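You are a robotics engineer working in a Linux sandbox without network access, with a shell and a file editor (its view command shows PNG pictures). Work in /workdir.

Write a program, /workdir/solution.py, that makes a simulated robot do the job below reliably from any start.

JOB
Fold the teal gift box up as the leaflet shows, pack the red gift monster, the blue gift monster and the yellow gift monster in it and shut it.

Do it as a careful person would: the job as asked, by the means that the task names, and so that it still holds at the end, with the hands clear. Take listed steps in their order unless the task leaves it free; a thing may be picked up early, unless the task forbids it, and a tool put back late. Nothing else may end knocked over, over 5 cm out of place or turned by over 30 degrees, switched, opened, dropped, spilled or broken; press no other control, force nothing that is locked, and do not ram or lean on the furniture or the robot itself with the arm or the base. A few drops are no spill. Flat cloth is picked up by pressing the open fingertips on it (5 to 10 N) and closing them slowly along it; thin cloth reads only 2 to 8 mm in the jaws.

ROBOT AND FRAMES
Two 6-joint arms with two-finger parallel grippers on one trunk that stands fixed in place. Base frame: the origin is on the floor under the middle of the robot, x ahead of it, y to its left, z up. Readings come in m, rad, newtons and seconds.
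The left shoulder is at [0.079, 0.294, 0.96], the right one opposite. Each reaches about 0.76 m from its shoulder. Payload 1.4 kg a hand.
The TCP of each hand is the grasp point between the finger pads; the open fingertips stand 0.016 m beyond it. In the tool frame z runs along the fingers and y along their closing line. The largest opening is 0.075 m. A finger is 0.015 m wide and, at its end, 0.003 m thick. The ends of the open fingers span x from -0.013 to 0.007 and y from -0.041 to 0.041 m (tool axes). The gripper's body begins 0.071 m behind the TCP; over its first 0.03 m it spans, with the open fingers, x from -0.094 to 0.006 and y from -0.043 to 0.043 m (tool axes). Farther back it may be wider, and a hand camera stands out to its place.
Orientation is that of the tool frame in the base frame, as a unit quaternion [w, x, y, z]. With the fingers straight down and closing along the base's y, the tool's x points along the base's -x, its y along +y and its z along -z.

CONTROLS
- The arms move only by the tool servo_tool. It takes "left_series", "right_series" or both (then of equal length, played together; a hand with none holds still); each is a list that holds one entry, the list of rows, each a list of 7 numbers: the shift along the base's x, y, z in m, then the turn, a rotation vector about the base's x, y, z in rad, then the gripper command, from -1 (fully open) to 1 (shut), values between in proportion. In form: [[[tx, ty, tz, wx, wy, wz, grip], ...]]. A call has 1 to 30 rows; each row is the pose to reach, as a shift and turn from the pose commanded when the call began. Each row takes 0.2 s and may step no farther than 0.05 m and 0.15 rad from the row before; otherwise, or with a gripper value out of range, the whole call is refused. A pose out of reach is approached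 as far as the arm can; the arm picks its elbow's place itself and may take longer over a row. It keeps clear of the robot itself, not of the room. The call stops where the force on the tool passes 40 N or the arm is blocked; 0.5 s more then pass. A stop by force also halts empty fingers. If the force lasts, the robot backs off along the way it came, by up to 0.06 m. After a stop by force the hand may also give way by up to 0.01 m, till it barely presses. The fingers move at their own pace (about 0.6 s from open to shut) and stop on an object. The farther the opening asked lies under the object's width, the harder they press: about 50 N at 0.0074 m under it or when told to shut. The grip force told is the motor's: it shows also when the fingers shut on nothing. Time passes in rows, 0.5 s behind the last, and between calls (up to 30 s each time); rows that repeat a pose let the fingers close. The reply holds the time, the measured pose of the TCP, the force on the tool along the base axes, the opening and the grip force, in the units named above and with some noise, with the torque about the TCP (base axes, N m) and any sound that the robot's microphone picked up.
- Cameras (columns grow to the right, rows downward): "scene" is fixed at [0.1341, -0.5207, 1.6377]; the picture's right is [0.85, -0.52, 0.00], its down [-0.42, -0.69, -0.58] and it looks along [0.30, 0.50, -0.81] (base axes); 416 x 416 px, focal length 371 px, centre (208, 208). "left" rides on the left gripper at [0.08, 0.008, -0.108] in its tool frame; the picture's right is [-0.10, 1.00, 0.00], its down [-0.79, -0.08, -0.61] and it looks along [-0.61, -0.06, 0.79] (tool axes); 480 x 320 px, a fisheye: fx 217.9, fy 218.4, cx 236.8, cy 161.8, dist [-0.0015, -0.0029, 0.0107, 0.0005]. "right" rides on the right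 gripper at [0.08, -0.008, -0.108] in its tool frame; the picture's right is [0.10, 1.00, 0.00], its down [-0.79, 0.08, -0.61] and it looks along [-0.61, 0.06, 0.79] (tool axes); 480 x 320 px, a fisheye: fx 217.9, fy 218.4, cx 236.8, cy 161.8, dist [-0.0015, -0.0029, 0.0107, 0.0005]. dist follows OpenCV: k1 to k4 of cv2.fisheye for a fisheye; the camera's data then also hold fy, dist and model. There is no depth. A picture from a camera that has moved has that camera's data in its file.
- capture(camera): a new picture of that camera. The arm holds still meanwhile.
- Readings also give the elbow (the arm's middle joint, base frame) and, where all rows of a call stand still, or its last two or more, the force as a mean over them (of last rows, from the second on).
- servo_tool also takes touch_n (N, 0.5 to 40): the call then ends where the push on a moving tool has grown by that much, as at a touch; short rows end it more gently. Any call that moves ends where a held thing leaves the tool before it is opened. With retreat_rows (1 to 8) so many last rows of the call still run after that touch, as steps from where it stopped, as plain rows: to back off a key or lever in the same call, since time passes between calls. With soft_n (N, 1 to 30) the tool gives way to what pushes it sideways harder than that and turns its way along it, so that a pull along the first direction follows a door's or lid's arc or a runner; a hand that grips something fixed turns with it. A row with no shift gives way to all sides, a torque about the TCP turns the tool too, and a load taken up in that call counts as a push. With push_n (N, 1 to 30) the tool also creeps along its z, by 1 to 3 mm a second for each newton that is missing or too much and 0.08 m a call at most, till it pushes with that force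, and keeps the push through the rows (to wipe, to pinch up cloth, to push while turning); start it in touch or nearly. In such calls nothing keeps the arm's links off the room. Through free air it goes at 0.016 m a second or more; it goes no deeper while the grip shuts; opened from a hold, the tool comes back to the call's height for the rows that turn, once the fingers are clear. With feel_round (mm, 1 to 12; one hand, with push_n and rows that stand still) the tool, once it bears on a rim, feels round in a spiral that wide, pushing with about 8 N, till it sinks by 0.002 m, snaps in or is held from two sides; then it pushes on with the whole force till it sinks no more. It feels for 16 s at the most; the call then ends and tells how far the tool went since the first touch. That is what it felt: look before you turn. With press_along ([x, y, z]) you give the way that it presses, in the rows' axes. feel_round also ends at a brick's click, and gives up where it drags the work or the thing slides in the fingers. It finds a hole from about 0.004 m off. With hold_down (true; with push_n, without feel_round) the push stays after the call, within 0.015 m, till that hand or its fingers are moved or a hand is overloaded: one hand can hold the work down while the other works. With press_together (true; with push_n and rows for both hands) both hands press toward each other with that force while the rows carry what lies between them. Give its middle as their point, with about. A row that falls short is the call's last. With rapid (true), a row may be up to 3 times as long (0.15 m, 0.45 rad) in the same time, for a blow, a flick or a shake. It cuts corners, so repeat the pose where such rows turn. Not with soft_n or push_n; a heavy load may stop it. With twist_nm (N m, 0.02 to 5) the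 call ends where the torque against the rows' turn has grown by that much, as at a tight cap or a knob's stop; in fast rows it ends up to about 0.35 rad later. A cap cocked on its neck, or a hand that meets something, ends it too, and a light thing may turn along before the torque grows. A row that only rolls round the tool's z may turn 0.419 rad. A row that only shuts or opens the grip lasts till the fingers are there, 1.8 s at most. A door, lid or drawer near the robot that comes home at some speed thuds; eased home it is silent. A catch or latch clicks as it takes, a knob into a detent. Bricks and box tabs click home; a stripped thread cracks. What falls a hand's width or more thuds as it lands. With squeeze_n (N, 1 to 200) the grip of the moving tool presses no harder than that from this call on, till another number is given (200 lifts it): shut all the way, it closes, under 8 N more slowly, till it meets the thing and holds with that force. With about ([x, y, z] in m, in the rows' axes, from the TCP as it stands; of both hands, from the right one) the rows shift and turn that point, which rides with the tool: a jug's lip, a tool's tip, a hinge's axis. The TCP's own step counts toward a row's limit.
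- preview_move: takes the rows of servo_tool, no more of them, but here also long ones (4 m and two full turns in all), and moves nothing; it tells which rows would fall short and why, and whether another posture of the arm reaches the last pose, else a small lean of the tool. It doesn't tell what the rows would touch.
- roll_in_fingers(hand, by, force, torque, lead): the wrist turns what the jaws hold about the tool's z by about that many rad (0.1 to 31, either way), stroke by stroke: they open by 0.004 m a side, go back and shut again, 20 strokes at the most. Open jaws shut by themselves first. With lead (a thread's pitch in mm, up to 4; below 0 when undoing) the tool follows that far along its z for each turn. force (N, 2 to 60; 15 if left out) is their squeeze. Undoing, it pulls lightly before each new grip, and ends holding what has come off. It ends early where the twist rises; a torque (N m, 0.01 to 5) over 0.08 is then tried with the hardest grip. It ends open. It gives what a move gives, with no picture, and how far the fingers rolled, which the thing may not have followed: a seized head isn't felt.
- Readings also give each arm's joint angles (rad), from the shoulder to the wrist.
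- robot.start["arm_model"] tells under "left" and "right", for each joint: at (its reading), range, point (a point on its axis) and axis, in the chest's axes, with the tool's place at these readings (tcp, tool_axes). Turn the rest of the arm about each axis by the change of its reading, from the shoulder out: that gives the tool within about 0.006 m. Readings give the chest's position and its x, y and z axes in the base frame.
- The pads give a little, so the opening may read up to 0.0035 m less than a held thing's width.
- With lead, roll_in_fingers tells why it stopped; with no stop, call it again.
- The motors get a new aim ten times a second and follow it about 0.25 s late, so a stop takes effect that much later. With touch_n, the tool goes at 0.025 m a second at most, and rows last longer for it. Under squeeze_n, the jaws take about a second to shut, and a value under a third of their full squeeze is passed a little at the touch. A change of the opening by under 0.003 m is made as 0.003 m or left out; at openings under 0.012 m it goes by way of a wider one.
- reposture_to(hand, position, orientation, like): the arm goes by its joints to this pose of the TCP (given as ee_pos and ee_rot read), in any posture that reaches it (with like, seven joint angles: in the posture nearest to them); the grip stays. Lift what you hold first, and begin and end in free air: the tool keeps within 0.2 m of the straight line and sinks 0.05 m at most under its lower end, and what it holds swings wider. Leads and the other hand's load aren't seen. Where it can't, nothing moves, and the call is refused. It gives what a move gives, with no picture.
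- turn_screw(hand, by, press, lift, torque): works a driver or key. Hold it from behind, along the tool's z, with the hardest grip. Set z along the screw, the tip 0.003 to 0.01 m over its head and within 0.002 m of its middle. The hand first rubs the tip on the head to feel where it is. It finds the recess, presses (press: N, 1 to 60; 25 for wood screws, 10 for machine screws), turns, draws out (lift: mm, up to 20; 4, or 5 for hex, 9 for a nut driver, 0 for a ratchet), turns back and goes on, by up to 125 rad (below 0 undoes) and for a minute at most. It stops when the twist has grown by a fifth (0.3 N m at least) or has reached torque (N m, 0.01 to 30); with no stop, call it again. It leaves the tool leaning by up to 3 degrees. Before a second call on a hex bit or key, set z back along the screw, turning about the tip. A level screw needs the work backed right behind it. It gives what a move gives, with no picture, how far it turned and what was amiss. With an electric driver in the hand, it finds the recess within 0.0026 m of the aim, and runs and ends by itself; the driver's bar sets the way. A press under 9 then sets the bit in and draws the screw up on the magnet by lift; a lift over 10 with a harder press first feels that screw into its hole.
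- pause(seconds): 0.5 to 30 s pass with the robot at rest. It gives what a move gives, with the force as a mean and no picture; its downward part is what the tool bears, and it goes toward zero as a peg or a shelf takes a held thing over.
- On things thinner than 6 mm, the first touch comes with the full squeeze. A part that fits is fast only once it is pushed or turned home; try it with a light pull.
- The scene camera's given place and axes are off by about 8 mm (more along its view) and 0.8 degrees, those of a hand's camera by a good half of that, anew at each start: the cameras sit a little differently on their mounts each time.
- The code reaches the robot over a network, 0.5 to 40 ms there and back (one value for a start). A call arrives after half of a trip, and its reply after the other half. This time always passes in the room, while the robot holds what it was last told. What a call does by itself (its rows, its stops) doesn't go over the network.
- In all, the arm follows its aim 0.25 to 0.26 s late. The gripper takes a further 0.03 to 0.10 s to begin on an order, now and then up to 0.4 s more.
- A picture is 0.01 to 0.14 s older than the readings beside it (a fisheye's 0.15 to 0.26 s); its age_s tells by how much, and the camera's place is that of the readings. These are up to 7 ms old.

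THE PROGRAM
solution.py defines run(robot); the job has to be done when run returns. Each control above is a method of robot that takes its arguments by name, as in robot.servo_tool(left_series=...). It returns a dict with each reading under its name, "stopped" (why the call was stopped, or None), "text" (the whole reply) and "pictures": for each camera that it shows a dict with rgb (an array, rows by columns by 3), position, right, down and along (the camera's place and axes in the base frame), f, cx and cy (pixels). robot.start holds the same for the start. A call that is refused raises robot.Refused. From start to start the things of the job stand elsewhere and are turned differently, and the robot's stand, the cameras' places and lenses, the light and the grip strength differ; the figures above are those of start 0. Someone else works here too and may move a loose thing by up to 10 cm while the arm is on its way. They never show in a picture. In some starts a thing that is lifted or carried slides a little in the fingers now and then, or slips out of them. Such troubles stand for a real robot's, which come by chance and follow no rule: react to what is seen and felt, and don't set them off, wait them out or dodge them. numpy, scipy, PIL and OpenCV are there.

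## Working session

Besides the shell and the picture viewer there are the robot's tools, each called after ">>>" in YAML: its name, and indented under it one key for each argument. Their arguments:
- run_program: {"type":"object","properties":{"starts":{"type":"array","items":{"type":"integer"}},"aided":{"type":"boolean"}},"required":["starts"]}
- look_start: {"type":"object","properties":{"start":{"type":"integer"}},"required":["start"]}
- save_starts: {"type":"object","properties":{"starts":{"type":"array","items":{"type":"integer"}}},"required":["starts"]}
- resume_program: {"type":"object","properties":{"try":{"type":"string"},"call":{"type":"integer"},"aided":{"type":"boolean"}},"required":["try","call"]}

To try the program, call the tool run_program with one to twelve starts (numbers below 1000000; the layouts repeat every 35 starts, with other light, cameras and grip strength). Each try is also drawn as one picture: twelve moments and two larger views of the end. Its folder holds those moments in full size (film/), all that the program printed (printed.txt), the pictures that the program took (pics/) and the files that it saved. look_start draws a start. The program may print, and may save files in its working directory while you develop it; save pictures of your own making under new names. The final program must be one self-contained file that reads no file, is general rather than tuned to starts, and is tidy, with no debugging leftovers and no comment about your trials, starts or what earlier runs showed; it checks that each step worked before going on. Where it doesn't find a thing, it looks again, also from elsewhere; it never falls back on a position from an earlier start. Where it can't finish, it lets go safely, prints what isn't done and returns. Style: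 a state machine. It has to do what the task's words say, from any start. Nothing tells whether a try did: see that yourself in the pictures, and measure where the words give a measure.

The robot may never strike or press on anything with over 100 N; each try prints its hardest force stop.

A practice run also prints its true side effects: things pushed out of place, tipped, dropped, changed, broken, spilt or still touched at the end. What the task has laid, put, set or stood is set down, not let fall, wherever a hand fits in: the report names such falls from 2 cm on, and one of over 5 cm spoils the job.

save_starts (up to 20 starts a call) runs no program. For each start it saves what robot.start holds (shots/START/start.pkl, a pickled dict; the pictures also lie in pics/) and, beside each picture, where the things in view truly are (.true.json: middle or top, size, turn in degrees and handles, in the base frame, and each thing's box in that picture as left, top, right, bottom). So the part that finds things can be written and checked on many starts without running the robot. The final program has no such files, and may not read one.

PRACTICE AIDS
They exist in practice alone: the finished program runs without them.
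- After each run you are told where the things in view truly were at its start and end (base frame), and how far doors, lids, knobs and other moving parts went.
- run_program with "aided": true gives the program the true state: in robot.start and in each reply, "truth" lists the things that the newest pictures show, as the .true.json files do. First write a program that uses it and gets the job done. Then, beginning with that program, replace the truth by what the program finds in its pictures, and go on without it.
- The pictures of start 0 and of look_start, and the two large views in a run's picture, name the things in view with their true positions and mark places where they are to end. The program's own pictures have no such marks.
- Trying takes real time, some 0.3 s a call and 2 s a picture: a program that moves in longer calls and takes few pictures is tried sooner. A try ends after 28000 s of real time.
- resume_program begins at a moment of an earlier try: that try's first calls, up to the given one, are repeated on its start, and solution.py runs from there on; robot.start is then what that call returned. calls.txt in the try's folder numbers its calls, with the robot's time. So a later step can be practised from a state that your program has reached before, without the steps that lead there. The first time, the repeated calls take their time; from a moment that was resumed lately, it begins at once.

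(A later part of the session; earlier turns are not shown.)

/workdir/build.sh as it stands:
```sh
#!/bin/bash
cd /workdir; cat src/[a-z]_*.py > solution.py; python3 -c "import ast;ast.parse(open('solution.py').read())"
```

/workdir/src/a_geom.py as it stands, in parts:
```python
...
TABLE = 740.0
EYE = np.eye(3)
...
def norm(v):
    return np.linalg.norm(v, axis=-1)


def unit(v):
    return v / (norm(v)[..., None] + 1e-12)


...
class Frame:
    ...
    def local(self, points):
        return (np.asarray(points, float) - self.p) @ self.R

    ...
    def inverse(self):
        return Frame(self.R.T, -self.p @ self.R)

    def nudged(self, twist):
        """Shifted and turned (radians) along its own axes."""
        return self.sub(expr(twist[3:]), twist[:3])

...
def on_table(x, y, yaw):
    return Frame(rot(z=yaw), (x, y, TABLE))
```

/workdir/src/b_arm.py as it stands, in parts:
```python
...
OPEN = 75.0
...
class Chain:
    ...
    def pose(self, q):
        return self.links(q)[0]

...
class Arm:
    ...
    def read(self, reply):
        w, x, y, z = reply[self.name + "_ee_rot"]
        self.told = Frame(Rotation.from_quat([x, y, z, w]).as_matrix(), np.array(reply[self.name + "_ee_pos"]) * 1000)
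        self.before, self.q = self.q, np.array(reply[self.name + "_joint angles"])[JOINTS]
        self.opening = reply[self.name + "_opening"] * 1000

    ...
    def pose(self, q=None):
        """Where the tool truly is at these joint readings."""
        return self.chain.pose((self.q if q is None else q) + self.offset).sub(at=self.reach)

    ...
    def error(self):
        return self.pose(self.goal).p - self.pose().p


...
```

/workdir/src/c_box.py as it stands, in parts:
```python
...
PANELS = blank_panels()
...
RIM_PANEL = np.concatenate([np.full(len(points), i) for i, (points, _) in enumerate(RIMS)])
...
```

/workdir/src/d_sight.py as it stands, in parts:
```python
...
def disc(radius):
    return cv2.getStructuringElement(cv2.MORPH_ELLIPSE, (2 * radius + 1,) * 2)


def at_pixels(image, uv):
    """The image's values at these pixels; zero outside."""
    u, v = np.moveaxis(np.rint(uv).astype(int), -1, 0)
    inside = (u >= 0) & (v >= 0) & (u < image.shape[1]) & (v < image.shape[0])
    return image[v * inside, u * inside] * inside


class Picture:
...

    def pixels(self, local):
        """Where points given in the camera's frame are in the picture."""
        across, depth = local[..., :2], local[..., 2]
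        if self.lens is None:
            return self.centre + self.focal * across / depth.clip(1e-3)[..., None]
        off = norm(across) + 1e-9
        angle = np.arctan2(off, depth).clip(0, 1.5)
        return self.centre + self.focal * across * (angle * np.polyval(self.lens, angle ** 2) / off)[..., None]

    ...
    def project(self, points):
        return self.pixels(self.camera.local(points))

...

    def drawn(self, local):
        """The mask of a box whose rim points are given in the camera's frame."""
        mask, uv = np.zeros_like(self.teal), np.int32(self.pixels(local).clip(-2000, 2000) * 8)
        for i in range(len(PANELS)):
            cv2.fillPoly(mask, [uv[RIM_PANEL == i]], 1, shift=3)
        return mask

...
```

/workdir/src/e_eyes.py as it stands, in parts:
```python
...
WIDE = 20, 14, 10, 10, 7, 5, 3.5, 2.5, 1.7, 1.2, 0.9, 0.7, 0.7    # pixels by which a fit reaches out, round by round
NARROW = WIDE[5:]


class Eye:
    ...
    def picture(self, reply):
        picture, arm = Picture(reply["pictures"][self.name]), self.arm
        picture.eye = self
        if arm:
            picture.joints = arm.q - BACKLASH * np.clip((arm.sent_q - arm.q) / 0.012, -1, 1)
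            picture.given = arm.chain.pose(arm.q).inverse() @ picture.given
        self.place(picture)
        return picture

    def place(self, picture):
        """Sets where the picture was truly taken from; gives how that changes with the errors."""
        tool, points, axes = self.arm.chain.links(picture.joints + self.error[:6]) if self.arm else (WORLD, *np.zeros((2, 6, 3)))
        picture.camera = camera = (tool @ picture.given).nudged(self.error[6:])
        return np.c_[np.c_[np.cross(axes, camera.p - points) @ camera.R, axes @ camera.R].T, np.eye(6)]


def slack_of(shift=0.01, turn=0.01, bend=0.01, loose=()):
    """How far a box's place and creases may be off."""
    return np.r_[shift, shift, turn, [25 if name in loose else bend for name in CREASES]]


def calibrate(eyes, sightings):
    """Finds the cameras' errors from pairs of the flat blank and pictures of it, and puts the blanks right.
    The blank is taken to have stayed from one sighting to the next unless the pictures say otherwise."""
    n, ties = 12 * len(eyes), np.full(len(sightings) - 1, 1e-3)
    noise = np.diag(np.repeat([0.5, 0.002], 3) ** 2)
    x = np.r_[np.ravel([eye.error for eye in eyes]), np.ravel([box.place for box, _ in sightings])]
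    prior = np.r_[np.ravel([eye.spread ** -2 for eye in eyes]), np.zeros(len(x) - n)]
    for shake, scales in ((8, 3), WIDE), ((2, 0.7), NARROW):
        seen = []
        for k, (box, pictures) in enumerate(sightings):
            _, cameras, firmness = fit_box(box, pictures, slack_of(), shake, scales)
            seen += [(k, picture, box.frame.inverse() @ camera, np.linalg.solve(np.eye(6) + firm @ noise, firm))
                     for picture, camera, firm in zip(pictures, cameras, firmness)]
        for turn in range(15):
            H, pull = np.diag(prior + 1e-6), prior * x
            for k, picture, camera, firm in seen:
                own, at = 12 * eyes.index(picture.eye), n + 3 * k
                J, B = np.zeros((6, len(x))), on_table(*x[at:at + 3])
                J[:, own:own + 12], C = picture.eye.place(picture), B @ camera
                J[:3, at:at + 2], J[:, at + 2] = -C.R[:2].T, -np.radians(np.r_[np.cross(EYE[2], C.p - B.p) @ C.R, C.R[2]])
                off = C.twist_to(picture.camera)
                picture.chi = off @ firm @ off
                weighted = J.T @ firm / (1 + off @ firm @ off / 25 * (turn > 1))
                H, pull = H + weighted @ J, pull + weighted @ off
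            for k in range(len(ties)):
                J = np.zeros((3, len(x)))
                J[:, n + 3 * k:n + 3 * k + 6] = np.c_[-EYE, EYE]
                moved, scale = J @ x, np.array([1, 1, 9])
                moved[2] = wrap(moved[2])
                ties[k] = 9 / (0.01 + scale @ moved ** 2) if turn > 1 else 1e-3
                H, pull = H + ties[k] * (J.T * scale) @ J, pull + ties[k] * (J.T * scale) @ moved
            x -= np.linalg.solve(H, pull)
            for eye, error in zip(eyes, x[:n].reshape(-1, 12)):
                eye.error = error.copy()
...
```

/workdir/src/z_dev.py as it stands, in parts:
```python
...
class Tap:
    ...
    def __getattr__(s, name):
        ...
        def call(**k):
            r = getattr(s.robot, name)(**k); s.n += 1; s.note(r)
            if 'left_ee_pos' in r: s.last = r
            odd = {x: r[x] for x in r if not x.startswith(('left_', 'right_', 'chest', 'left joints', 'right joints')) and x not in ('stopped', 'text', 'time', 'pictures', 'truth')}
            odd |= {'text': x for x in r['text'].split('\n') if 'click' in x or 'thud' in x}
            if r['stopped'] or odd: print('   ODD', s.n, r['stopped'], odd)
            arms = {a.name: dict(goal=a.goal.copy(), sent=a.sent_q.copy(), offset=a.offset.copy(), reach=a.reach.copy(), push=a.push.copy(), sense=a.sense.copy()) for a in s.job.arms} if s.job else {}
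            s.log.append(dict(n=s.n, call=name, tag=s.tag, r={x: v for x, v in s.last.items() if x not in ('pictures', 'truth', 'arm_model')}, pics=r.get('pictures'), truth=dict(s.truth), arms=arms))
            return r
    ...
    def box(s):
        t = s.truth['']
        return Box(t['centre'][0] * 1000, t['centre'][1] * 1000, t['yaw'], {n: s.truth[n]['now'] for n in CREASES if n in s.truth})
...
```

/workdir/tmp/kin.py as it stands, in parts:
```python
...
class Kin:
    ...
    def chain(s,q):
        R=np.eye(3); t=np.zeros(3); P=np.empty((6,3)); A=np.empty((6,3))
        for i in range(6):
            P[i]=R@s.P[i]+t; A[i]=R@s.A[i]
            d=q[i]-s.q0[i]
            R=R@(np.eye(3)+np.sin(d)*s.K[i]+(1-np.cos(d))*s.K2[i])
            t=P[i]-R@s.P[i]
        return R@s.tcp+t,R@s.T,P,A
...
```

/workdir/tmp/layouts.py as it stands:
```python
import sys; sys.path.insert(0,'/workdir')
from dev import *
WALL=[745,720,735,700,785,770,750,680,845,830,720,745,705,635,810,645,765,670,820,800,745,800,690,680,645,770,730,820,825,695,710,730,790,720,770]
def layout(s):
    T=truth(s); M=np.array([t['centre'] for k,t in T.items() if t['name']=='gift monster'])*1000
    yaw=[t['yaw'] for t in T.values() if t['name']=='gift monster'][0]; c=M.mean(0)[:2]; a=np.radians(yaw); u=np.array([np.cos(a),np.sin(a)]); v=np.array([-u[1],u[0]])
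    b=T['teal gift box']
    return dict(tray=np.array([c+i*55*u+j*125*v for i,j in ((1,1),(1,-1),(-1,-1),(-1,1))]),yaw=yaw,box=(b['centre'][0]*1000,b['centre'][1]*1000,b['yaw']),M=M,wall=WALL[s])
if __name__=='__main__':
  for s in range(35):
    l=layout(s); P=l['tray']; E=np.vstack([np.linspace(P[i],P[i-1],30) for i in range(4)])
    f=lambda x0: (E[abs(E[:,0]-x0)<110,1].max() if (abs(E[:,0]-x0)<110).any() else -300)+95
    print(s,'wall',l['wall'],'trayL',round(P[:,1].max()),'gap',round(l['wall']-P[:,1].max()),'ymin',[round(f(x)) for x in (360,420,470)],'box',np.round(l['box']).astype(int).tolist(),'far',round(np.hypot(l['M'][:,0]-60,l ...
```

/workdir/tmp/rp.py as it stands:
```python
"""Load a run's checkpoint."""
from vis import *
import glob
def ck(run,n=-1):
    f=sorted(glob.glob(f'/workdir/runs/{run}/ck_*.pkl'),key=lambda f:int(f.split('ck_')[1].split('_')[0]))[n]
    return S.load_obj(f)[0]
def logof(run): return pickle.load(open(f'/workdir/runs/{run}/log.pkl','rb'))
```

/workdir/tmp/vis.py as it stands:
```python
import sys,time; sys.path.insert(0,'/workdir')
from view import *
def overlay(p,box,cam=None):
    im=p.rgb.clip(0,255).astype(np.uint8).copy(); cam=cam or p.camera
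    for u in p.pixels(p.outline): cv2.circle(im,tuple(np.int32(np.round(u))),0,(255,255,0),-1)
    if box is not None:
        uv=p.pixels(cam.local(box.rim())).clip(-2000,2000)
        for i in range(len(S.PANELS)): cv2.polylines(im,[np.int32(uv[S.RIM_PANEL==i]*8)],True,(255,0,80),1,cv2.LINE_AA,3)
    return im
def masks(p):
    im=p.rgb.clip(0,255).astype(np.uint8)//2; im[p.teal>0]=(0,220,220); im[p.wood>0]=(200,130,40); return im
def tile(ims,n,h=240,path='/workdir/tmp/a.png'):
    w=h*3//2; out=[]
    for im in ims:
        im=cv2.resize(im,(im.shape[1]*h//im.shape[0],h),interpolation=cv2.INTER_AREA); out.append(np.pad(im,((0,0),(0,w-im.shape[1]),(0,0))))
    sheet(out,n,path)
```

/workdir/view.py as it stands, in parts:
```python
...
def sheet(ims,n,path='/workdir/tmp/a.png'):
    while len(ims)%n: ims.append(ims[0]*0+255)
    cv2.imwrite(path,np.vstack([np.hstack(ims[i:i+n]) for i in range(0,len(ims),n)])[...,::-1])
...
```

View /workdir/tmp/a.png

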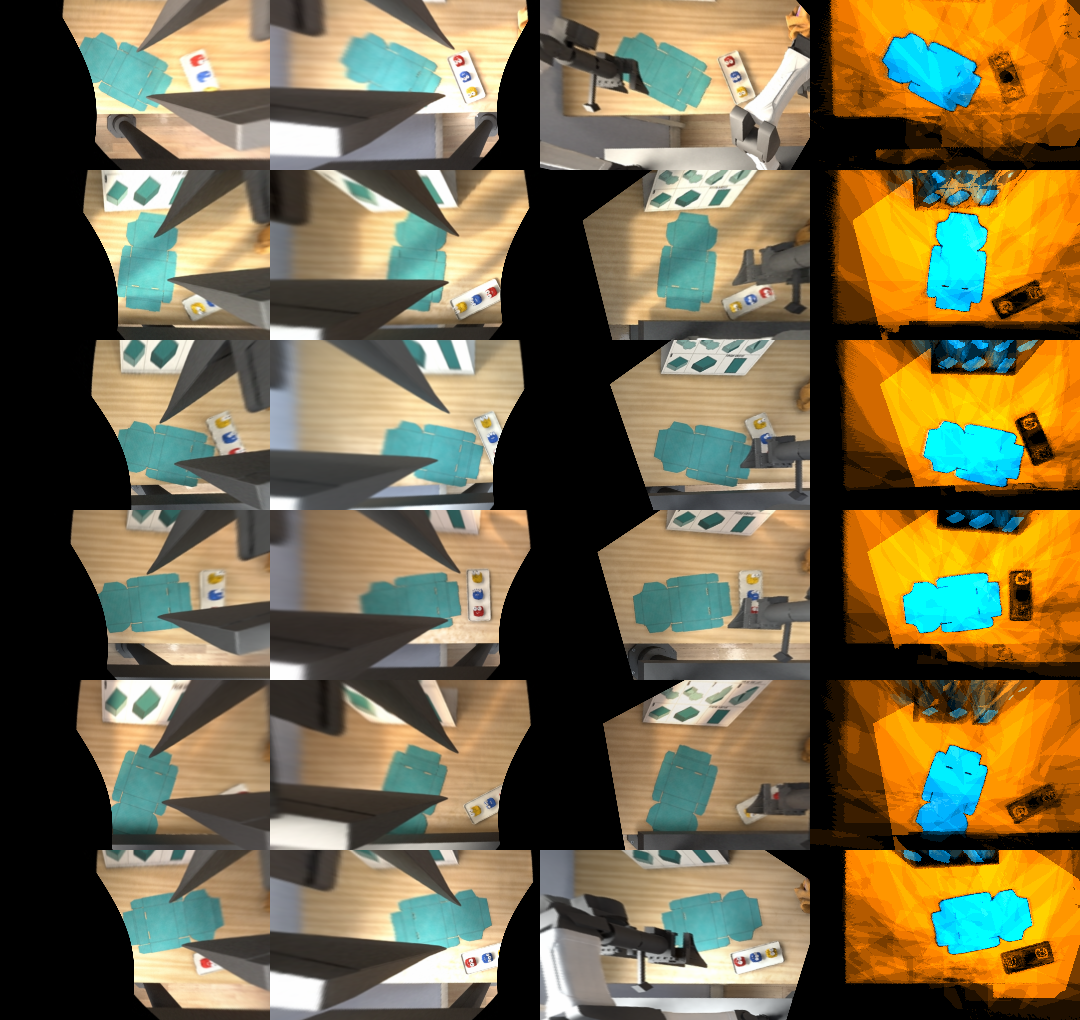

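```bash
cd /workdir && cat > src/f_table.py <<'E'


# ---------------------------------------------------------------- the table and what lies on it

CELL = 5
XS, YS = np.arange(100, 1000, CELL), np.arange(-500, 950, CELL)
CELLS = np.stack(np.meshgrid(XS, YS, [TABLE], indexing="ij"), -1)[:, :, 0]
TRAY = np.array([125, 55])    # half its length and width


def beyond_tray(tray, points):
    """How far these points lie outside a tray at this place."""
    out = np.abs(on_table(*tray).local(points)[..., :2]) - TRAY
    return norm(out.clip(0)) + out.max(-1).clip(None, 0)


class Table:
    """The table's front edge, the wall at its left end, the foot of the leaflet, and the place of the tray."""

    def __init__(self, pictures, box):
        votes, steps = np.zeros(CELLS.shape[:2], np.float32), []
        for picture in pictures:
            uv = picture.project(CELLS)
            bare = at_pixels(picture.bare(), uv)
            votes += bare
            light = np.log(at_pixels(picture.rgb.sum(-1), uv) + 60)
            seen = (bare[3:] & bare[2:-1])[:, np.abs(YS - 100) < 350]
            step = (np.abs(light[2:-1] - light[:-3]) > 0.12)[:, np.abs(YS - 100) < 350]
            steps.append([(step & seen).sum(1), seen.sum(1)])
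        votes = cv2.medianBlur(votes, 3)
        rim = box.rim()
        covered = np.zeros(votes.shape, np.uint8)
        for i in range(len(PANELS)):
            cv2.fillPoly(covered, [np.int32((rim[RIM_PANEL == i, 1::-1] - (YS[0], XS[0])) / CELL + 0.5)], 1)
        free = np.maximum((votes / (0.6 * cv2.dilate(votes, disc(14)) + 1)).clip(0, 1), cv2.dilate(covered, disc(1)))
        self.tray = self.find_tray(free)
        stepped, seen = np.sum(steps, 0)
        self.profile = stepped / (seen + 50)
        self.free = free
        edges = XS[1:-2][(stepped > 0.45 * seen + 20) & (XS[1:-2] < rim[:, 0].min() + 15)]
        self.edge = max(edges, default=XS[0])
        self.wall = YS[(free[np.abs(XS - 500) < 100].mean(0) > 0.5) & (YS > 0)].max()
        blocked = (free[:, np.abs(YS - self.wall + 450) < 250] < 0.5).mean(1) > 0.1
        self.leaflet = min(XS[blocked & (XS > 650)], default=XS[-1])

    @staticmethod
    def find_tray(free):
        """The oblong of the tray's size that is least like the table, with table all round it."""
        patch = np.stack(np.meshgrid(*[np.arange(-32, 33) * CELL] * 2, [TABLE], indexing="ij"), -1)[:, :, 0]
        within = (np.abs(CELLS[..., 0] - 430) < 250) & (np.abs(CELLS[..., 1] + 130) < 280)
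        found = []
        for yaw in np.arange(-90, 90, 3):
            out = beyond_tray((0, 0, yaw), patch)
            inside, around = out < -2, (out > 2) & (out < 22)
            score = cv2.filter2D(free, -1, around / around.sum() - inside / inside.sum()) * within
            found.append((score.max(), *CELLS.reshape(-1, 3)[score.argmax(), :2], yaw))
        score, *place = max(found)
        print('tray', score)
        return np.array(place) if score > 0.25 else None
E
python3 - <<'E'
p='/workdir/src/d_sight.py'; s=open(p).read()
s=s.replace('''    def pixels(self, local):''','''    def bare(self):
        """The table's pixels, without those of white things in warm light."""
        r, _, b = np.moveaxis(self.rgb, -1, 0)
        warmth = (r - b) / (r + 1)
        usual = np.median(np.r_[warmth[(self.wood > 0) & (r < 245)], 0.3])
        return (self.wood > 0) & np.where(r < 245, warmth > 0.7 * usual, r - b > 30)

    def pixels(self, local):''')
open(p,'w').write(s)
p='/workdir/src/z_dev.py'; s=open(p).read()
s=s.replace("'pictures', 'truth')}\n            odd |=","'pictures', 'truth', 'taken')}\n            odd |=")
open(p,'w').write(s)
E
sh build.sh; cd tmp; cat > t2.py <<'E'
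from rp import *
from layouts import layout
ims=[]
for s in (0,9,15,23,26,33):
    j=ck(f'071_start{s}'); P=[p for b,ps in j.sightings for p in ps]; t=time.time()
    T=S.Table(P,j.box); l=layout(s)
    print(s,T.tray,l['tray'].mean(0).round(),l['yaw'],'edge',T.edge,'wall',T.wall,l['wall'],'leaf',T.leaflet,round(time.time()-t,1))
    im=np.dstack([np.uint8(T.free*255)]*3)
    for i,v in enumerate(T.profile): im[i+1,:int(v*60)]=(255,0,0)
    ims.append(im[::-1,::-1])
sheet(ims,3)
E
python3 t2.py
```

```text
tray 0.5847432
0 [515. -80.  21.] [511. -91.] 111.0 edge 335 wall 785 745 leaf 910 0.2
tray 0.72056234
9 [ 255. -140.  -66.] [ 261. -130.] 25.0 edge 155 wall 775 830 leaf 705 0.3
tray 0.76711446
15 [ 405. -220.   24.] [ 403. -227.] -69.0 edge 180 wall 725 645 leaf 730 0.3
tray 0.79089916
23 [ 475. -150.    0.] [ 473. -145.] -88.0 edge 240 wall 715 680 leaf 800 0.3
tray 0.5977912
26 [ 280. -205.  -63.] [ 283. -203.] 27.0 edge 100 wall 735 730 leaf 680 0.3
tray 0.84355843
33 [ 365. -185.  -75.] [ 363. -190.] -165.0 edge 240 wall 720 720 leaf 815 0.3
```

View /workdir/tmp/a.png

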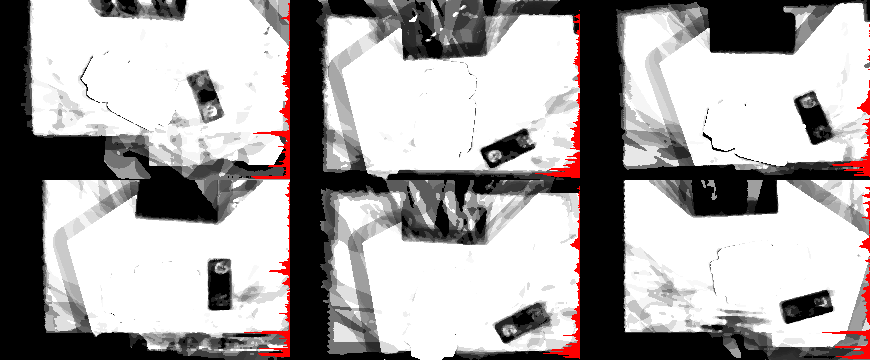

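```bash
cd /workdir && for r in 018 021 037 040 048 049 055 059 060 068; do echo "--- $r"; grep -B1 '^== ' runs/${r}_start13/out.txt | grep -v '^--' | sed 's/.*| box/   box/; s/ t=.*//' | cut -c1-170; done; grep -n "tip_forward" -A8 runs/04[0-8]_start13/out.txt | cut -c1-200 | head -30
```

```text
--- 018
== drag after call 0
   box [411 157 741] -81 t0 
== scoop after call 8
   box [412 155 761] -81 t13 BW=3 LS=13 RS=12
== raise_sides after call 14
   box [410 155 741] -81 t0 LS=48
== press_sides after call 24
   box [417 100 741] -73 t0 LS=15
== END None after call 35
--- 021
drift [np.float64(0.0), np.float64(0.0)]
== raise_sides after call 14
   box [407 151 741] -82 t0 LS=46 RS=47
== left_side after call 20
   box [408 153 741] -82 t0 LS=75 LFE=-7 LBE=-7 RS=47
== right_side after call 25
   box [408 154 741] -81 t0 LS=74 LFE=-7 LBE=-7 RS=75 RFE=-6 RBE=-6
== left_ears after call 30
--- 037
drift [np.float64(0.0), np.float64(0.0)]
== left_side after call 20
   box [408 152 741] -82 t0 LS=86 LFE=-37 LBE=-37 RS=47
== right_side after call 27
   box [408 148 741] -81 t0 LS=86 LFE=-37 LBE=-37 RS=84 RFE=-33 RBE=-33
== left_ears after call 34
   box [409 149 741] -81 t0 LS=85 LFE=-29? LBE=-28 RS=84 RFE=-33 RBE=-33
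== right_ears after call 46
--- 040
drift [np.float64(0.0), np.float64(0.0)]
== left_ears after call 34
   box [409 149 741] -81 t0 LS=87 LFE=92 LBE=92 RS=84 RFE=-33 RBE=-33
== right_ears after call 46
   box [409 149 741] -81 t0 LS=87 LFE=92 LBE=92 RS=85 RFE=93 RBE=92
== END tip_forward after call 58
--- 048
drift [np.float64(0.0), np.float64(0.0)]
== front_wall after call 61
   box [409 144 741] -83 t0 FW=89 WT=86 IW=76 LS=89 LFE=90 LBE=92 RS=89 RFE=90 RBE=91
== latch after call 69
   box [409 144 741] -83 t0 FW=90 WT=74 IW=105 LS=88 LFE=90 LBE=91 RS=88 RFE=90 RBE=91
== END None after call 76
--- 049
drift [np.float64(0.0), np.float64(0.0)]
== seat after call 76
   ODD 84 None {'taken': ''}
== END None after call 84
--- 055
drift [np.float64(0.006000000000000005), np.float64(0.0)]
== left_wing after call 84
   box [342 128 742] -90 t0 FW=90? WT=83 IW=96 LS=89 LFE=90? LBE=91 LLW=94 RS=92 RFE=90? RBE=91
== right_wing after call 97
   box [337 128 742] -91 t0 FW=90? WT=83 IW=96 LS=90 LFE=90? LBE=91 LLW=94 RS=92 RFE=90? RBE=91 RLW=95
== flap after call 110
--- 059
drift [np.float64(0.0), np.float64(0.0)]
== back_wall after call 110
   box [404  44 741] -1 t0 FW=90 WT=81 IW=96? BW=30 LS=90 LFE=90? LBE=90 LLW=94 RS=92 RFE=90? RBE=90 RLW=95
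== lid_flap after call 115
   box [402  44 741] -1 t0 FW=90 WT=81 IW=96? BW=31 LF=60 LS=90 LFE=90? LBE=90 LLW=94 RS=92 RFE=90? RBE=90? RLW=95
== pack after call 119
--- 060
drift [np.float64(0.0), np.float64(0.0)]
== pack after call 119
[(array([-41.,  37.,  19.]), 2), (array([25., 38., 18.]), 3), (array([-46., -29.,  19.]), 3)]
== shut after call 147
   box [393  35 741] -11 t0 FW=90 WT=81 IW=98 BW=11 LID=-3 LF=59? LS=89 LFE=90? LBE=90 LLW=94 RS=91 RFE=90? RBE=90 RLW=95
== tuck after call 151
   box [391  35 741] -11 t0 FW=90 WT=81 IW=98 BW=12 LID=-2 LF=59? LS=89 LFE=90? LBE=90 LLW=94 RS=91 RFE=90? RBE=90 RLW=95
== END None after call 158
--- 068
drift [np.float64(0.0), np.float64(0.0)]
== shut after call 147
   box [397  43 741] -6 t0 FW=90 WT=81 IW=98 BW=90 LID=50 LF=60? LS=89 LFE=90? LBE=90 LLW=94 RS=92 RFE=90? RBE=90 RLW=95
== tuck after call 152
   box [393  34 741] -7 t0 FW=90 WT=81 IW=98 BW=88 LID=95 LF=85 LS=90 LFE=90? LBE=90? LLW=94 RS=92 RFE=90? RBE=90 RLW=95
== END None after call 161
runs/040_start13/out.txt:25:== END tip_forward after call 58 t=123.9 box [409 149 741] -81 t0 LS=87 LFE=92 LBE=92 RS=85 RFE=93 RBE=92
--
runs/041_start13/out.txt:3:== tip_forward after call 58 t=123.9
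runs/041_start13/out.txt-4- 59 grip: L tip(-93 -19 12) err(-2 -4 -3) F(0 0 -0) g2.0 | box [409 148 741] -81 t0 LS=87 LFE=92 LBE=92 RS=85 RFE=93 RBE=92
runs/041_start13/out.txt-5-   ODD 60 None {'left hand out of reach, approached as far as the arm can': "row 20 (row 20: the arm would meet the robot's body; short by 0.004 m and 0.052 rad)"}
runs/041_start13/out.txt-6-^^^^^^
runs/041_start13/out.txt-7-  File "solution.py", line 294, in send
runs/041_start13/out.txt-8-    raise Halt(f"the move was cut short ({trouble})")
runs/041_start13/out.txt-9-<run_path>.Halt: the move was cut short (left hand out of reach, approached as far as the arm can)
runs/041_start13/out.txt-10-
runs/041_start13/out.txt-11-60 box [374 143 797] -81 t49 FW=49 LS=87 LFE=91 LBE=92 RS=85 RFE=92 RBE=92
--
runs/042_start13/out.txt:3:== tip_forward after call 58 t=123.9
runs/042_start13/out.txt-4- 59 grip: L tip(-93 -19 19) err(-3 -4 4) F(0 -0 -3) g2.6 | box [413 150 742] -78 t1 LS=88 LFE=92 LBE=97 RS=85 RFE=93 RBE=91
runs/042_start13/out.txt-5- 60 tipped: L tip(-92 -57 57) err(-2 -6 1) F(1 4 -9) g2.3 | box [377 144 797] -82 t48 FW=48 LS=87 LFE=91 LBE=92 RS=85 RFE=92 RBE=91
runs/042_start13/out.txt-6- 61 back: L tip(-88 -11 83) err(5 4 2) F(-1 0 1) g36.0 | box [408 141 741] -83 t0 FW=20 LS=87 LFE=91 LBE=92 RS=84 RFE=92 RBE=91
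runs/042_start13/out.txt-7-== front_wall after call 61 t=136.6
runs/042_start13/out.txt-8- 62 ready: L tip(-14 -145 20) err(-5 -5 -1) F(1 0 -0) g74.9 R tip(27 32 3) err(0 -2 -0) F(-2 2 -16) g0.0 | box [408 143 741] -83 t0 FW=20 LS=87 LFE=91 LBE=92 RS=84 RFE=92 RB
runs/042_start13/out.txt-9- 63 first: L tip(-6 -85 86) err(1 -1 3) F(0 3 -3) g2.0 R tip(28 31 3) err(0 -3 -0) F(-2 2 -16) g0.0 | box [409 144 741] -83 t0 FW=76 WT=8 IW=7 LS=87 LFE=91 LBE=92 RS=84 RFE=
runs/042_start13/out.txt-10-   ODD 64 stopped in row 10 (left hand): the arm was blocked; the commanded pose is now the measured one {}
runs/042_start13/out.txt-11- in send
```

```bash
cd /workdir && grep -n "def tip_forward" -A22 runs/041_start13/solution.py | head -60; cat runs/040_start13/out.txt | cut -c1-190 | tail -22; cat runs/048_start13/out.txt | cut -c1-220 | tail -22
```

```text
564:    def tip_forward(self):
565-        self.rock(-1, 55, -15)
566-        return "front_wall"
567-
568-    def front_wall(self):
569-        L, R = self.arms
570-        box = self.look()
571-        B, start = box.frame, box.angles["front wall"]
572-
573-        def inner(wall, top, fold):
574-            return box.bent({"front wall": wall, "wall top": top, "inner wall": fold}).panel("inner wall")
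575-
576-        def lift(wall, force, gap=OPEN, off=(0, 0, 0), **k):
577-            curl = 2 * force
578-            return Way(B, B.local(inner(wall, curl, curl)((-10, -176, 0))) + (0, 0, -np.interp(wall, (20, 30), (14, 20))) + off, aim(15, 0, -90), gap, -1, (0, force, 0), **k)
579-
580-        def bend(wall, top, pitch, force, gap=0, r=26, **k):
581-            return Way(B, B.local(inner(wall, top, 90 - pitch - wall - top)((-10, -130 - r, MID))), aim(15, pitch, -90), gap,
582-                       push=(0, -force * sin(wall), -force * cos(wall)), **k)
583-
584-        def over(wall, top, fold, gap, moments=(0, 0), off=(0, 0, 0), **k):
585-            F, total = inner(wall, top, fold), wall + top + fold
586-            edge = B.local(F((-10, -176, 0))) + (0, -5, -11)
 36 beside: L tip(-164 -121 23) err(-2 -4 -1) F(0 0 0) g30.0 | box [409 149 741] -81 t0 LS=86 LFE=-37 LBE=-37 RS=84 RFE=-33 RBE=-33
 37 begun: L tip(-86 -118 26) err(8 -0 1) F(-2 2 3) g56.1 | box [409 149 741] -81 t0 LS=89 LFE=50 LBE=-37 RS=84 RFE=-33 RBE=-33
 38 swept: L tip(-82 -63 28) err(9 6 2) F(-2 1 1) g39.9 | box [409 149 741] -81 t0 LS=89 LFE=129 LBE=-37 RS=84 RFE=-33 RBE=-33
 39 pinched: L tip(-95 -61 30) err(-4 -4 6) F(2 1 -6) g5.3 | box [409 149 741] -81 t0 LS=82 LFE=172 LBE=-37 RS=84 RFE=-33 RBE=-33
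 40 off: L tip(-60 -53 82) err(4 3 0) F(-1 -1 2) g74.9 | box [409 149 741] -81 t0 LS=87 LFE=92 LBE=-37 RS=84 RFE=-33 RBE=-33
 41 beside: L tip(-160 99 20) err(-0 -3 -5) F(-0 -0 1) g29.7 | box [409 149 741] -81 t0 LS=87 LFE=92 LBE=-37 RS=84 RFE=-33 RBE=-33
 42 begun: L tip(-85 98 23) err(1 -5 -1) F(1 -1 -2) g56.4 | box [409 149 741] -81 t0 LS=86 LFE=92 LBE=66 RS=84 RFE=-33 RBE=-33
 43 swept: L tip(-85 47 23) err(-2 -9 -3) F(1 -0 -2) g39.6 | box [409 149 741] -81 t0 LS=78 LFE=92 LBE=137 RS=84 RFE=-33 RBE=-33
 44 pinched: L tip(-97 46 21) err(-3 3 -7) F(-0 -1 3) g6.3 | box [409 149 741] -81 t0 LS=76 LFE=92 LBE=172 RS=84 RFE=-33 RBE=-33
 45 off: L tip(-60 48 91) err(4 5 2) F(-1 -0 1) g74.9 | box [409 149 741] -81 t0 LS=87 LFE=92 LBE=92 RS=84 RFE=-33 RBE=-33
== right_ears after call 46 t=96.9
 48 beside: R tip(162 -119 21) err(3 -1 -2) F(-0 0 -1) g30.0 | box [409 149 741] -81 t0 LS=87 LFE=92 LBE=92 RS=84 RFE=-33 RBE=-33
 49 begun: R tip(87 -118 25) err(-5 -2 1) F(1 2 2) g55.8 | box [409 149 741] -81 t0 LS=87 LFE=92 LBE=92 RS=88 RFE=45 RBE=-33
 50 swept: R tip(78 -60 30) err(-12 9 4) F(2 1 0) g40.3 | box [409 149 741] -81 t0 LS=87 LFE=92 LBE=92 RS=87 RFE=128 RBE=-33
 51 pinched: R tip(93 -60 31) err(1 -3 7) F(-1 1 -2) g5.3 | box [409 149 742] -81 t0 LS=87 LFE=92 LBE=92 RS=80 RFE=172 RBE=-33
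 52 off: R tip(61 -53 85) err(-3 3 2) F(1 -1 2) g74.9 | box [409 149 741] -81 t0 LS=87 LFE=92 LBE=92 RS=85 RFE=93 RBE=-33
 53 beside: R tip(160 105 20) err(3 -4 -9) F(1 -1 2) g30.0 | box [409 149 741] -81 t0 LS=87 LFE=92 LBE=92 RS=85 RFE=93 RBE=-33
 54 begun: R tip(78 107 30) err(-6 -3 3) F(-0 -1 -1) g55.8 | box [409 149 741] -81 t0 LS=87 LFE=92 LBE=92 RS=86 RFE=93 RBE=62
 55 swept: R tip(80 61 33) err(-3 -3 2) F(-0 -0 -2) g40.3 | box [409 149 741] -81 t0 LS=87 LFE=92 LBE=92 RS=87 RFE=93 RBE=136
 56 pinched: R tip(101 53 31) err(1 2 -3) F(1 -2 2) g6.3 | box [409 149 741] -81 t0 LS=87 LFE=92 LBE=92 RS=67 RFE=93 RBE=172
 57 off: R tip(61 54 108) err(-4 4 7) F(0 0 -1) g74.9 | box [409 149 741] -81 t0 LS=87 LFE=92 LBE=92 RS=85 RFE=93 RBE=92
== END tip_forward after call 58 t=123.9 box [409 149 741] -81 t0 LS=87 LFE=92 LBE=92 RS=85 RFE=93 RBE=92
== front_wall after call 61 t=136.6
 62 ready: L tip(-14 -143 21) err(-6 -3 -0) F(1 0 -2) g74.9 R tip(27 32 3) err(-0 -3 -0) F(-2 2 -15) g0.0 | box [408 143 741] -83 t0 FW=20 LS=87 LFE=91 LBE=92 RS=84 RFE=92 RBE=91
 63 first: L tip(-7 -44 82) err(1 -0 -1) F(0 3 0) g44.9 R tip(27 31 3) err(1 -2 -0) F(-2 2 -16) g0.0 | box [409 143 741] -83 t0 FW=91 WT=7 IW=5 LS=87 LFE=91 LBE=92 RS=84 RFE=92 RBE=91
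 64 second: L tip(-12 -174 52) err(-5 -4 0) F(1 1 -2) g0.0 R tip(28 31 3) err(0 -3 -0) F(-2 2 -16) g0.0 | box [409 144 741] -83 t0 FW=42 LS=87 LFE=91 LBE=92 RS=84 RFE=92 RBE=91
 65 upright: L tip(-5 -88 90) err(2 1 -2) F(-0 3 1) g39.3 R tip(27 31 3) err(-0 -2 0) F(-2 2 -17) g0.0 | box [409 144 741] -83 t0 FW=91 WT=7 IW=6 LS=87 LFE=91 LBE=92 RS=84 RFE=92 RBE=91
 66 up: L tip(-6 -75 67) err(1 1 -3) F(-0 1 -1) g74.9 R tip(27 31 3) err(-0 -2 0) F(-2 2 -17) g0.0 | box [409 144 741] -83 t0 FW=91 WT=59 IW=14 LS=87 LFE=100 LBE=92 RS=85 RFE=96 RBE=91
 67 level: L tip(-6 -75 45) err(1 -2 -1) F(-0 -0 -5) g74.9 R tip(27 31 3) err(-0 -2 0) F(-2 2 -17) g0.0 | box [409 144 741] -83 t0 FW=91 WT=78 IW=31 LS=88 LFE=97 LBE=92 RS=88 RFE=97 RBE=91
 68 over: L tip(-7 -83 24) err(-0 -0 -5) F(-1 -3 -1) g65.3 R tip(27 31 3) err(-1 -2 0) F(-2 2 -17) g0.0 | box [409 144 741] -83 t0 FW=88 WT=86 IW=61 LS=89 LFE=89 LBE=92 RS=89 RFE=89 RBE=91
 69 down: L tip(-6 -66 16) err(2 3 -1) F(-0 -1 -1) g21.8 R tip(27 31 3) err(-1 -2 0) F(-2 2 -17) g0.0 | box [409 144 741] -83 t0 FW=89 WT=86 IW=76 LS=89 LFE=90 LBE=92 RS=89 RFE=90 RBE=91
== latch after call 69 t=161.1
 70 pinched 12 3: L tip(-5 -70 15) err(3 2 1) F(0 0 -5) g13.9 | box [409 144 741] -83 t0 FW=90 WT=71 IW=101 LS=88 LFE=90 LBE=92 RS=88 RFE=91 RBE=91

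 71 pinched 4 6: L tip(-6 -72 14) err(1 -0 0) F(0 0 -7) g8.6 | box [409 144 741] -83 t0 FW=90 WT=71 IW=109 LS=88 LFE=90 LBE=91 RS=88 RFE=90 RBE=91

 72 pinched 7.5 10: L tip(-6 -72 14) err(1 -0 0) F(0 0 -11) g8.6 | box [409 144 741] -83 t0 FW=90 WT=71 IW=109 LS=88 LFE=90 LBE=91 RS=88 RFE=90 RBE=91

 73 pinched 11 10: L tip(-8 -74 5) err(-1 -2 -9) F(-1 -1 -1) g10.9 | box [409 144 741] -83 t0 FW=90 WT=74 IW=106 LS=88 LFE=90 LBE=91 RS=88 RFE=90 RBE=91

 74 pinched 15 5: L tip(-8 -75 5) err(-0 -3 -9) F(-1 -1 3) g13.9 | box [409 144 741] -83 t0 FW=90 WT=74 IW=106 LS=88 LFE=90 LBE=91 RS=88 RFE=90 RBE=91

 75 off: L tip(1 -70 80) err(7 1 -0) F(-2 -0 2) g39.9 R tip(28 32 3) err(0 -1 -0) F(-3 2 -17) g0.0 | box [409 144 741] -83 t0 FW=90 WT=74 IW=105 LS=88 LFE=90 LBE=91 RS=88 RFE=90 RBE=91
== END None after call 76 t=171.8 box [409 144 741] -83 t0 FW=90 WT=74 IW=105 LS=88 LFE=90 LBE=91 RS=88 RFE=90 RBE=91
```

```bash
cd /workdir && python3 - <<'E'
p='/workdir/src/e_eyes.py'; s=open(p).read()
s=s.replace('''NARROW = WIDE[5:]
''','''NARROW = WIDE[5:]
TIPS = np.array([(5.0, -39.5, 14), (5.0, 39.5, 14)])    # the open fingers' ends as the hand's camera sees them
''')
s=s.replace('''            picture.given = arm.chain.pose(arm.q).inverse() @ picture.given
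''','''            picture.given, picture.open = arm.chain.pose(arm.q).inverse() @ picture.given, arm.opening > OPEN - 1
''')
s=s.replace('''

def slack_of(''','''
    def fingertips(self, pictures):
        """What the fingertips in its pictures say of the camera's seat: a firmness, and the pull against it."""
        pictures = [picture for picture in pictures if picture.eye is self and self.arm and picture.open]
        H, pull = np.zeros((6, 6)), np.zeros(6)
        for tip in pictures[0].given.nudged(self.error[6:]).local(TIPS) if pictures else ():
            rays = [ray for picture in pictures for ray in picture.dark_point(tip)]
            if rays:
                ray = unit(np.median(rays, 0))
                across, J = (EYE - np.outer(ray, ray)) / 0.6 ** 2, np.c_[-EYE, np.cross(EYE, tip)]
                H, pull = H + J.T @ across @ J, pull + J.T @ across @ tip
        return H, pull


def slack_of(''')
s=s.replace('''    for shake, scales in ((8, 3), WIDE), ((2, 0.7), NARROW):
        seen = []
''','''    for shake, scales in ((8, 3), WIDE), ((2, 0.7), NARROW):
        seen, seats = [], [eye.error[6:] for eye in eyes]
        tips = [eye.fingertips([p for _, pictures in sightings for p in pictures if scales is NARROW]) for eye in eyes]
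''')
s=s.replace('''            for k in range(len(ties)):
''','''            for k, (firm, off) in enumerate(tips):
                own = slice(12 * k + 6, 12 * k + 12)
                H[own, own] += firm
                pull[own] += off + firm @ (x[own] - seats[k])
            for k in range(len(ties)):
''')
open(p,'w').write(s)
p='/workdir/src/d_sight.py'; s=open(p).read()
s=s.replace('''    def drawn(self, local):''','''    def dark_point(self, near):
        """The ray to the top of a dark wedge that shows against the table about there, in a list; else an empty list."""
        corner = np.rint(self.pixels(near)).astype(int) - 9
        window = np.s_[corner[1]:corner[1] + 19, corner[0]:corner[0] + 19]
        red, wood = cv2.resize(self.rgb[window][..., 0], None, fx=4, fy=4), self.wood[window]
        light, dark = np.median(red[:8]), np.percentile(red[-16:], 10)
        if wood[:3].mean() < 0.9 or wood[:8, [0, -1]].mean() < 0.9 or dark > 0.7 * light:
            return []
        uv = np.argwhere(red < (light + dark) / 2)[:, ::-1]
        top = uv[:, 1].min()
        return [self.rays(corner + (np.array([uv[uv[:, 1] < top + 8, 0].mean(), top]) - 1.5) / 4)] if top > 8 else []

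    def drawn(self, local):''')
open(p,'w').write(s)
E
sh build.sh; cd tmp; cat > t2.py <<'E'
from rp import *
np.set_printoptions(precision=1,suppress=True,linewidth=200)
A=[]
for s in (0,9,15,23,26,33):
    j=ck(f'071_start{s}')
    for k in (0,1):
        ps=[p[k] for b,p in j.sightings]; M=ps[0].given.nudged(j.eyes[k].error[6:]); o=[]
        for tip in M.local(S.TIPS):
            r=np.array([r for p in ps for r in p.dark_point(tip)])
            if len(r):
                P=r@M.R.T; P=M.p+P*((14-M.p[2])/P[:,2:]); o+=[len(r),np.median(P,0)[:2],P.std(0)[:2]]; A.append(np.median(P,0))
        print(s,k,*o)
print(np.abs(A).mean(0))
j=ck('071_start15')
for b,ps in j.sightings:
    for p in ps: p.open=True
S.calibrate(j.eyes,j.sightings); print(j.sightings[-1][0].place,[np.round([p.chi for p in ps]).tolist() for b,ps in j.sightings])
for e in j.eyes: print('   ',e.error*np.repeat([1e3,1,1e3],[6,3,3]))
E
python3 t2.py
```

```text
0 0 1 [  7.9 -39.7] [0. 0.]
0 1 2 [  5.7 -40.1] [0.1 0. ] 2 [ 6.8 39.3] [0.2 0.1]
9 0 2 [  5.5 -36.7] [0. 0.]
9 1 5 [  7.2 -40.8] [0.  0.9] 1 [ 7.9 39.3] [0. 0.]
15 0 2 [  9.7 -35.2] [0. 0.]
15 1 3 [  5.3 -41.1] [0.1 0. ] 2 [ 5.3 39.6] [0.2 0. ]
23 0 1 [  8.  -37.4] [0. 0.]
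23 1 2 [  5.3 -41.6] [0. 0.] 3 [ 5.5 38.8] [0.2 0. ]
26 0 2 [  5.7 -39.6] [0.1 0. ]
26 1 3 [  5.4 -42.3] [0.1 0. ] 3 [ 5.  36.8] [0.1 0. ]
33 0 1 [  6.2 -36.9] [0. 0.]
33 1
[ 6.4 39.1 14. ]
[323.7  26.4 -11.6] [[9.0, 2.0, 0.0], [5.0, 1.0, 0.0], [1.0, 1.0, 0.0], [9.0, 3.0, 1.0], [12.0, 0.0, 0.0]]
    [-50.6  -6.9  23.   54.2  -2.5 -13.3  -1.2   2.    6.2  -5.6  11.2  -7.5]
    [ 23.1  -5.9  12.4 -57.3 -51.5 -11.1  -0.9   0.9  -4.8  -9.3  -2.9   1.4]
    [  0.    0.    0.    0.    0.    0.   16.4  10.1 -24.6 -14.8  -3.6 -29.4]
```

```bash
cd /workdir && python3 - <<'E'
p='/workdir/src/d_sight.py'; s=open(p).read()
i=s.index('    def dark_point'); j=s.index('    def drawn')
s=s[:i]+'''    def wedge_point(self, near):
        """The ray to the top of a wedge that shows about there against a plain ground, in a list; else an empty list."""
        u, v = corner = np.rint(self.pixels(near)).astype(int) - 9
        window = cv2.resize(self.rgb[v:v + 19, u:u + 19], None, fx=4, fy=4)
        ground, wedge = np.median(window[:8], (0, 1)), np.median(window[-8:, 28:48], (0, 1))
        share = (window - ground) @ (wedge - ground) / (norm(wedge - ground) ** 2 + 1)
        if norm(wedge - ground) < 50 or np.abs(share[:12]).max() > 0.3 or np.abs(share[:40, [0, -1]]).max() > 0.3:
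            return []
        uv = np.argwhere(share > 0.5)[:, ::-1]
        top = uv[:, 1].min()
        return [self.rays(corner + (np.array([uv[uv[:, 1] < top + 8, 0].mean(), top]) - 1.5) / 4)]

'''+s[j:]
open(p,'w').write(s)
p='/workdir/src/e_eyes.py'; s=open(p).read()
s=s.replace('dark_point','wedge_point').replace("(5.0, -39.5, 14), (5.0, 39.5, 14)","(6.3, -39.4, 14), (6.3, 39.4, 14)")
open(p,'w').write(s)
E
sh build.sh; cd tmp; sed -i 's/dark_point/wedge_point/' t2.py; python3 t2.py | head -13
```

```text
0 0 2 [  7.6 -39.5] [0.4 0.2] 3 [ 7.8 40. ] [0.2 0.1]
0 1 3 [ 6.9 39.4] [0.3 0.2]
9 0 3 [  5.6 -36.6] [0.1 0.1] 1 [ 6.6 41.7] [0. 0.]
9 1 3 [  7.5 -40.8] [0.2 0. ] 3 [ 7.9 39.2] [0.1 0.1]
15 0 1 [  9.7 -35.4] [0. 0.] 4 [ 9.7 39.5] [0.1 0.1]
15 1 3 [  6.1 -41.1] [0.2 0. ] 5 [ 5.5 39.5] [0.1 0.2]
23 0 5 [  8.2 -37.3] [0.1 0.1] 3 [ 8.6 39.2] [0.1 0.1]
23 1 1 [  5.8 -41.5] [0. 0.] 3 [ 5.5 38.8] [0.1 0.1]
26 0 3 [  5.6 -39.6] [0.2 0. ] 4 [ 5.6 40.1] [0.1 0. ]
26 1 3 [ 5.  36.7] [0.1 0.1]
33 0 3 [  6.3 -36.9] [0.1 0.2] 2 [ 5.1 39.3] [2.1 2.7]
33 1 4 [  6.8 -39. ] [0.1 0. ] 2 [ 6.6 37.2] [0.1 0.1]
[ 6.8 39.  14. ]
```

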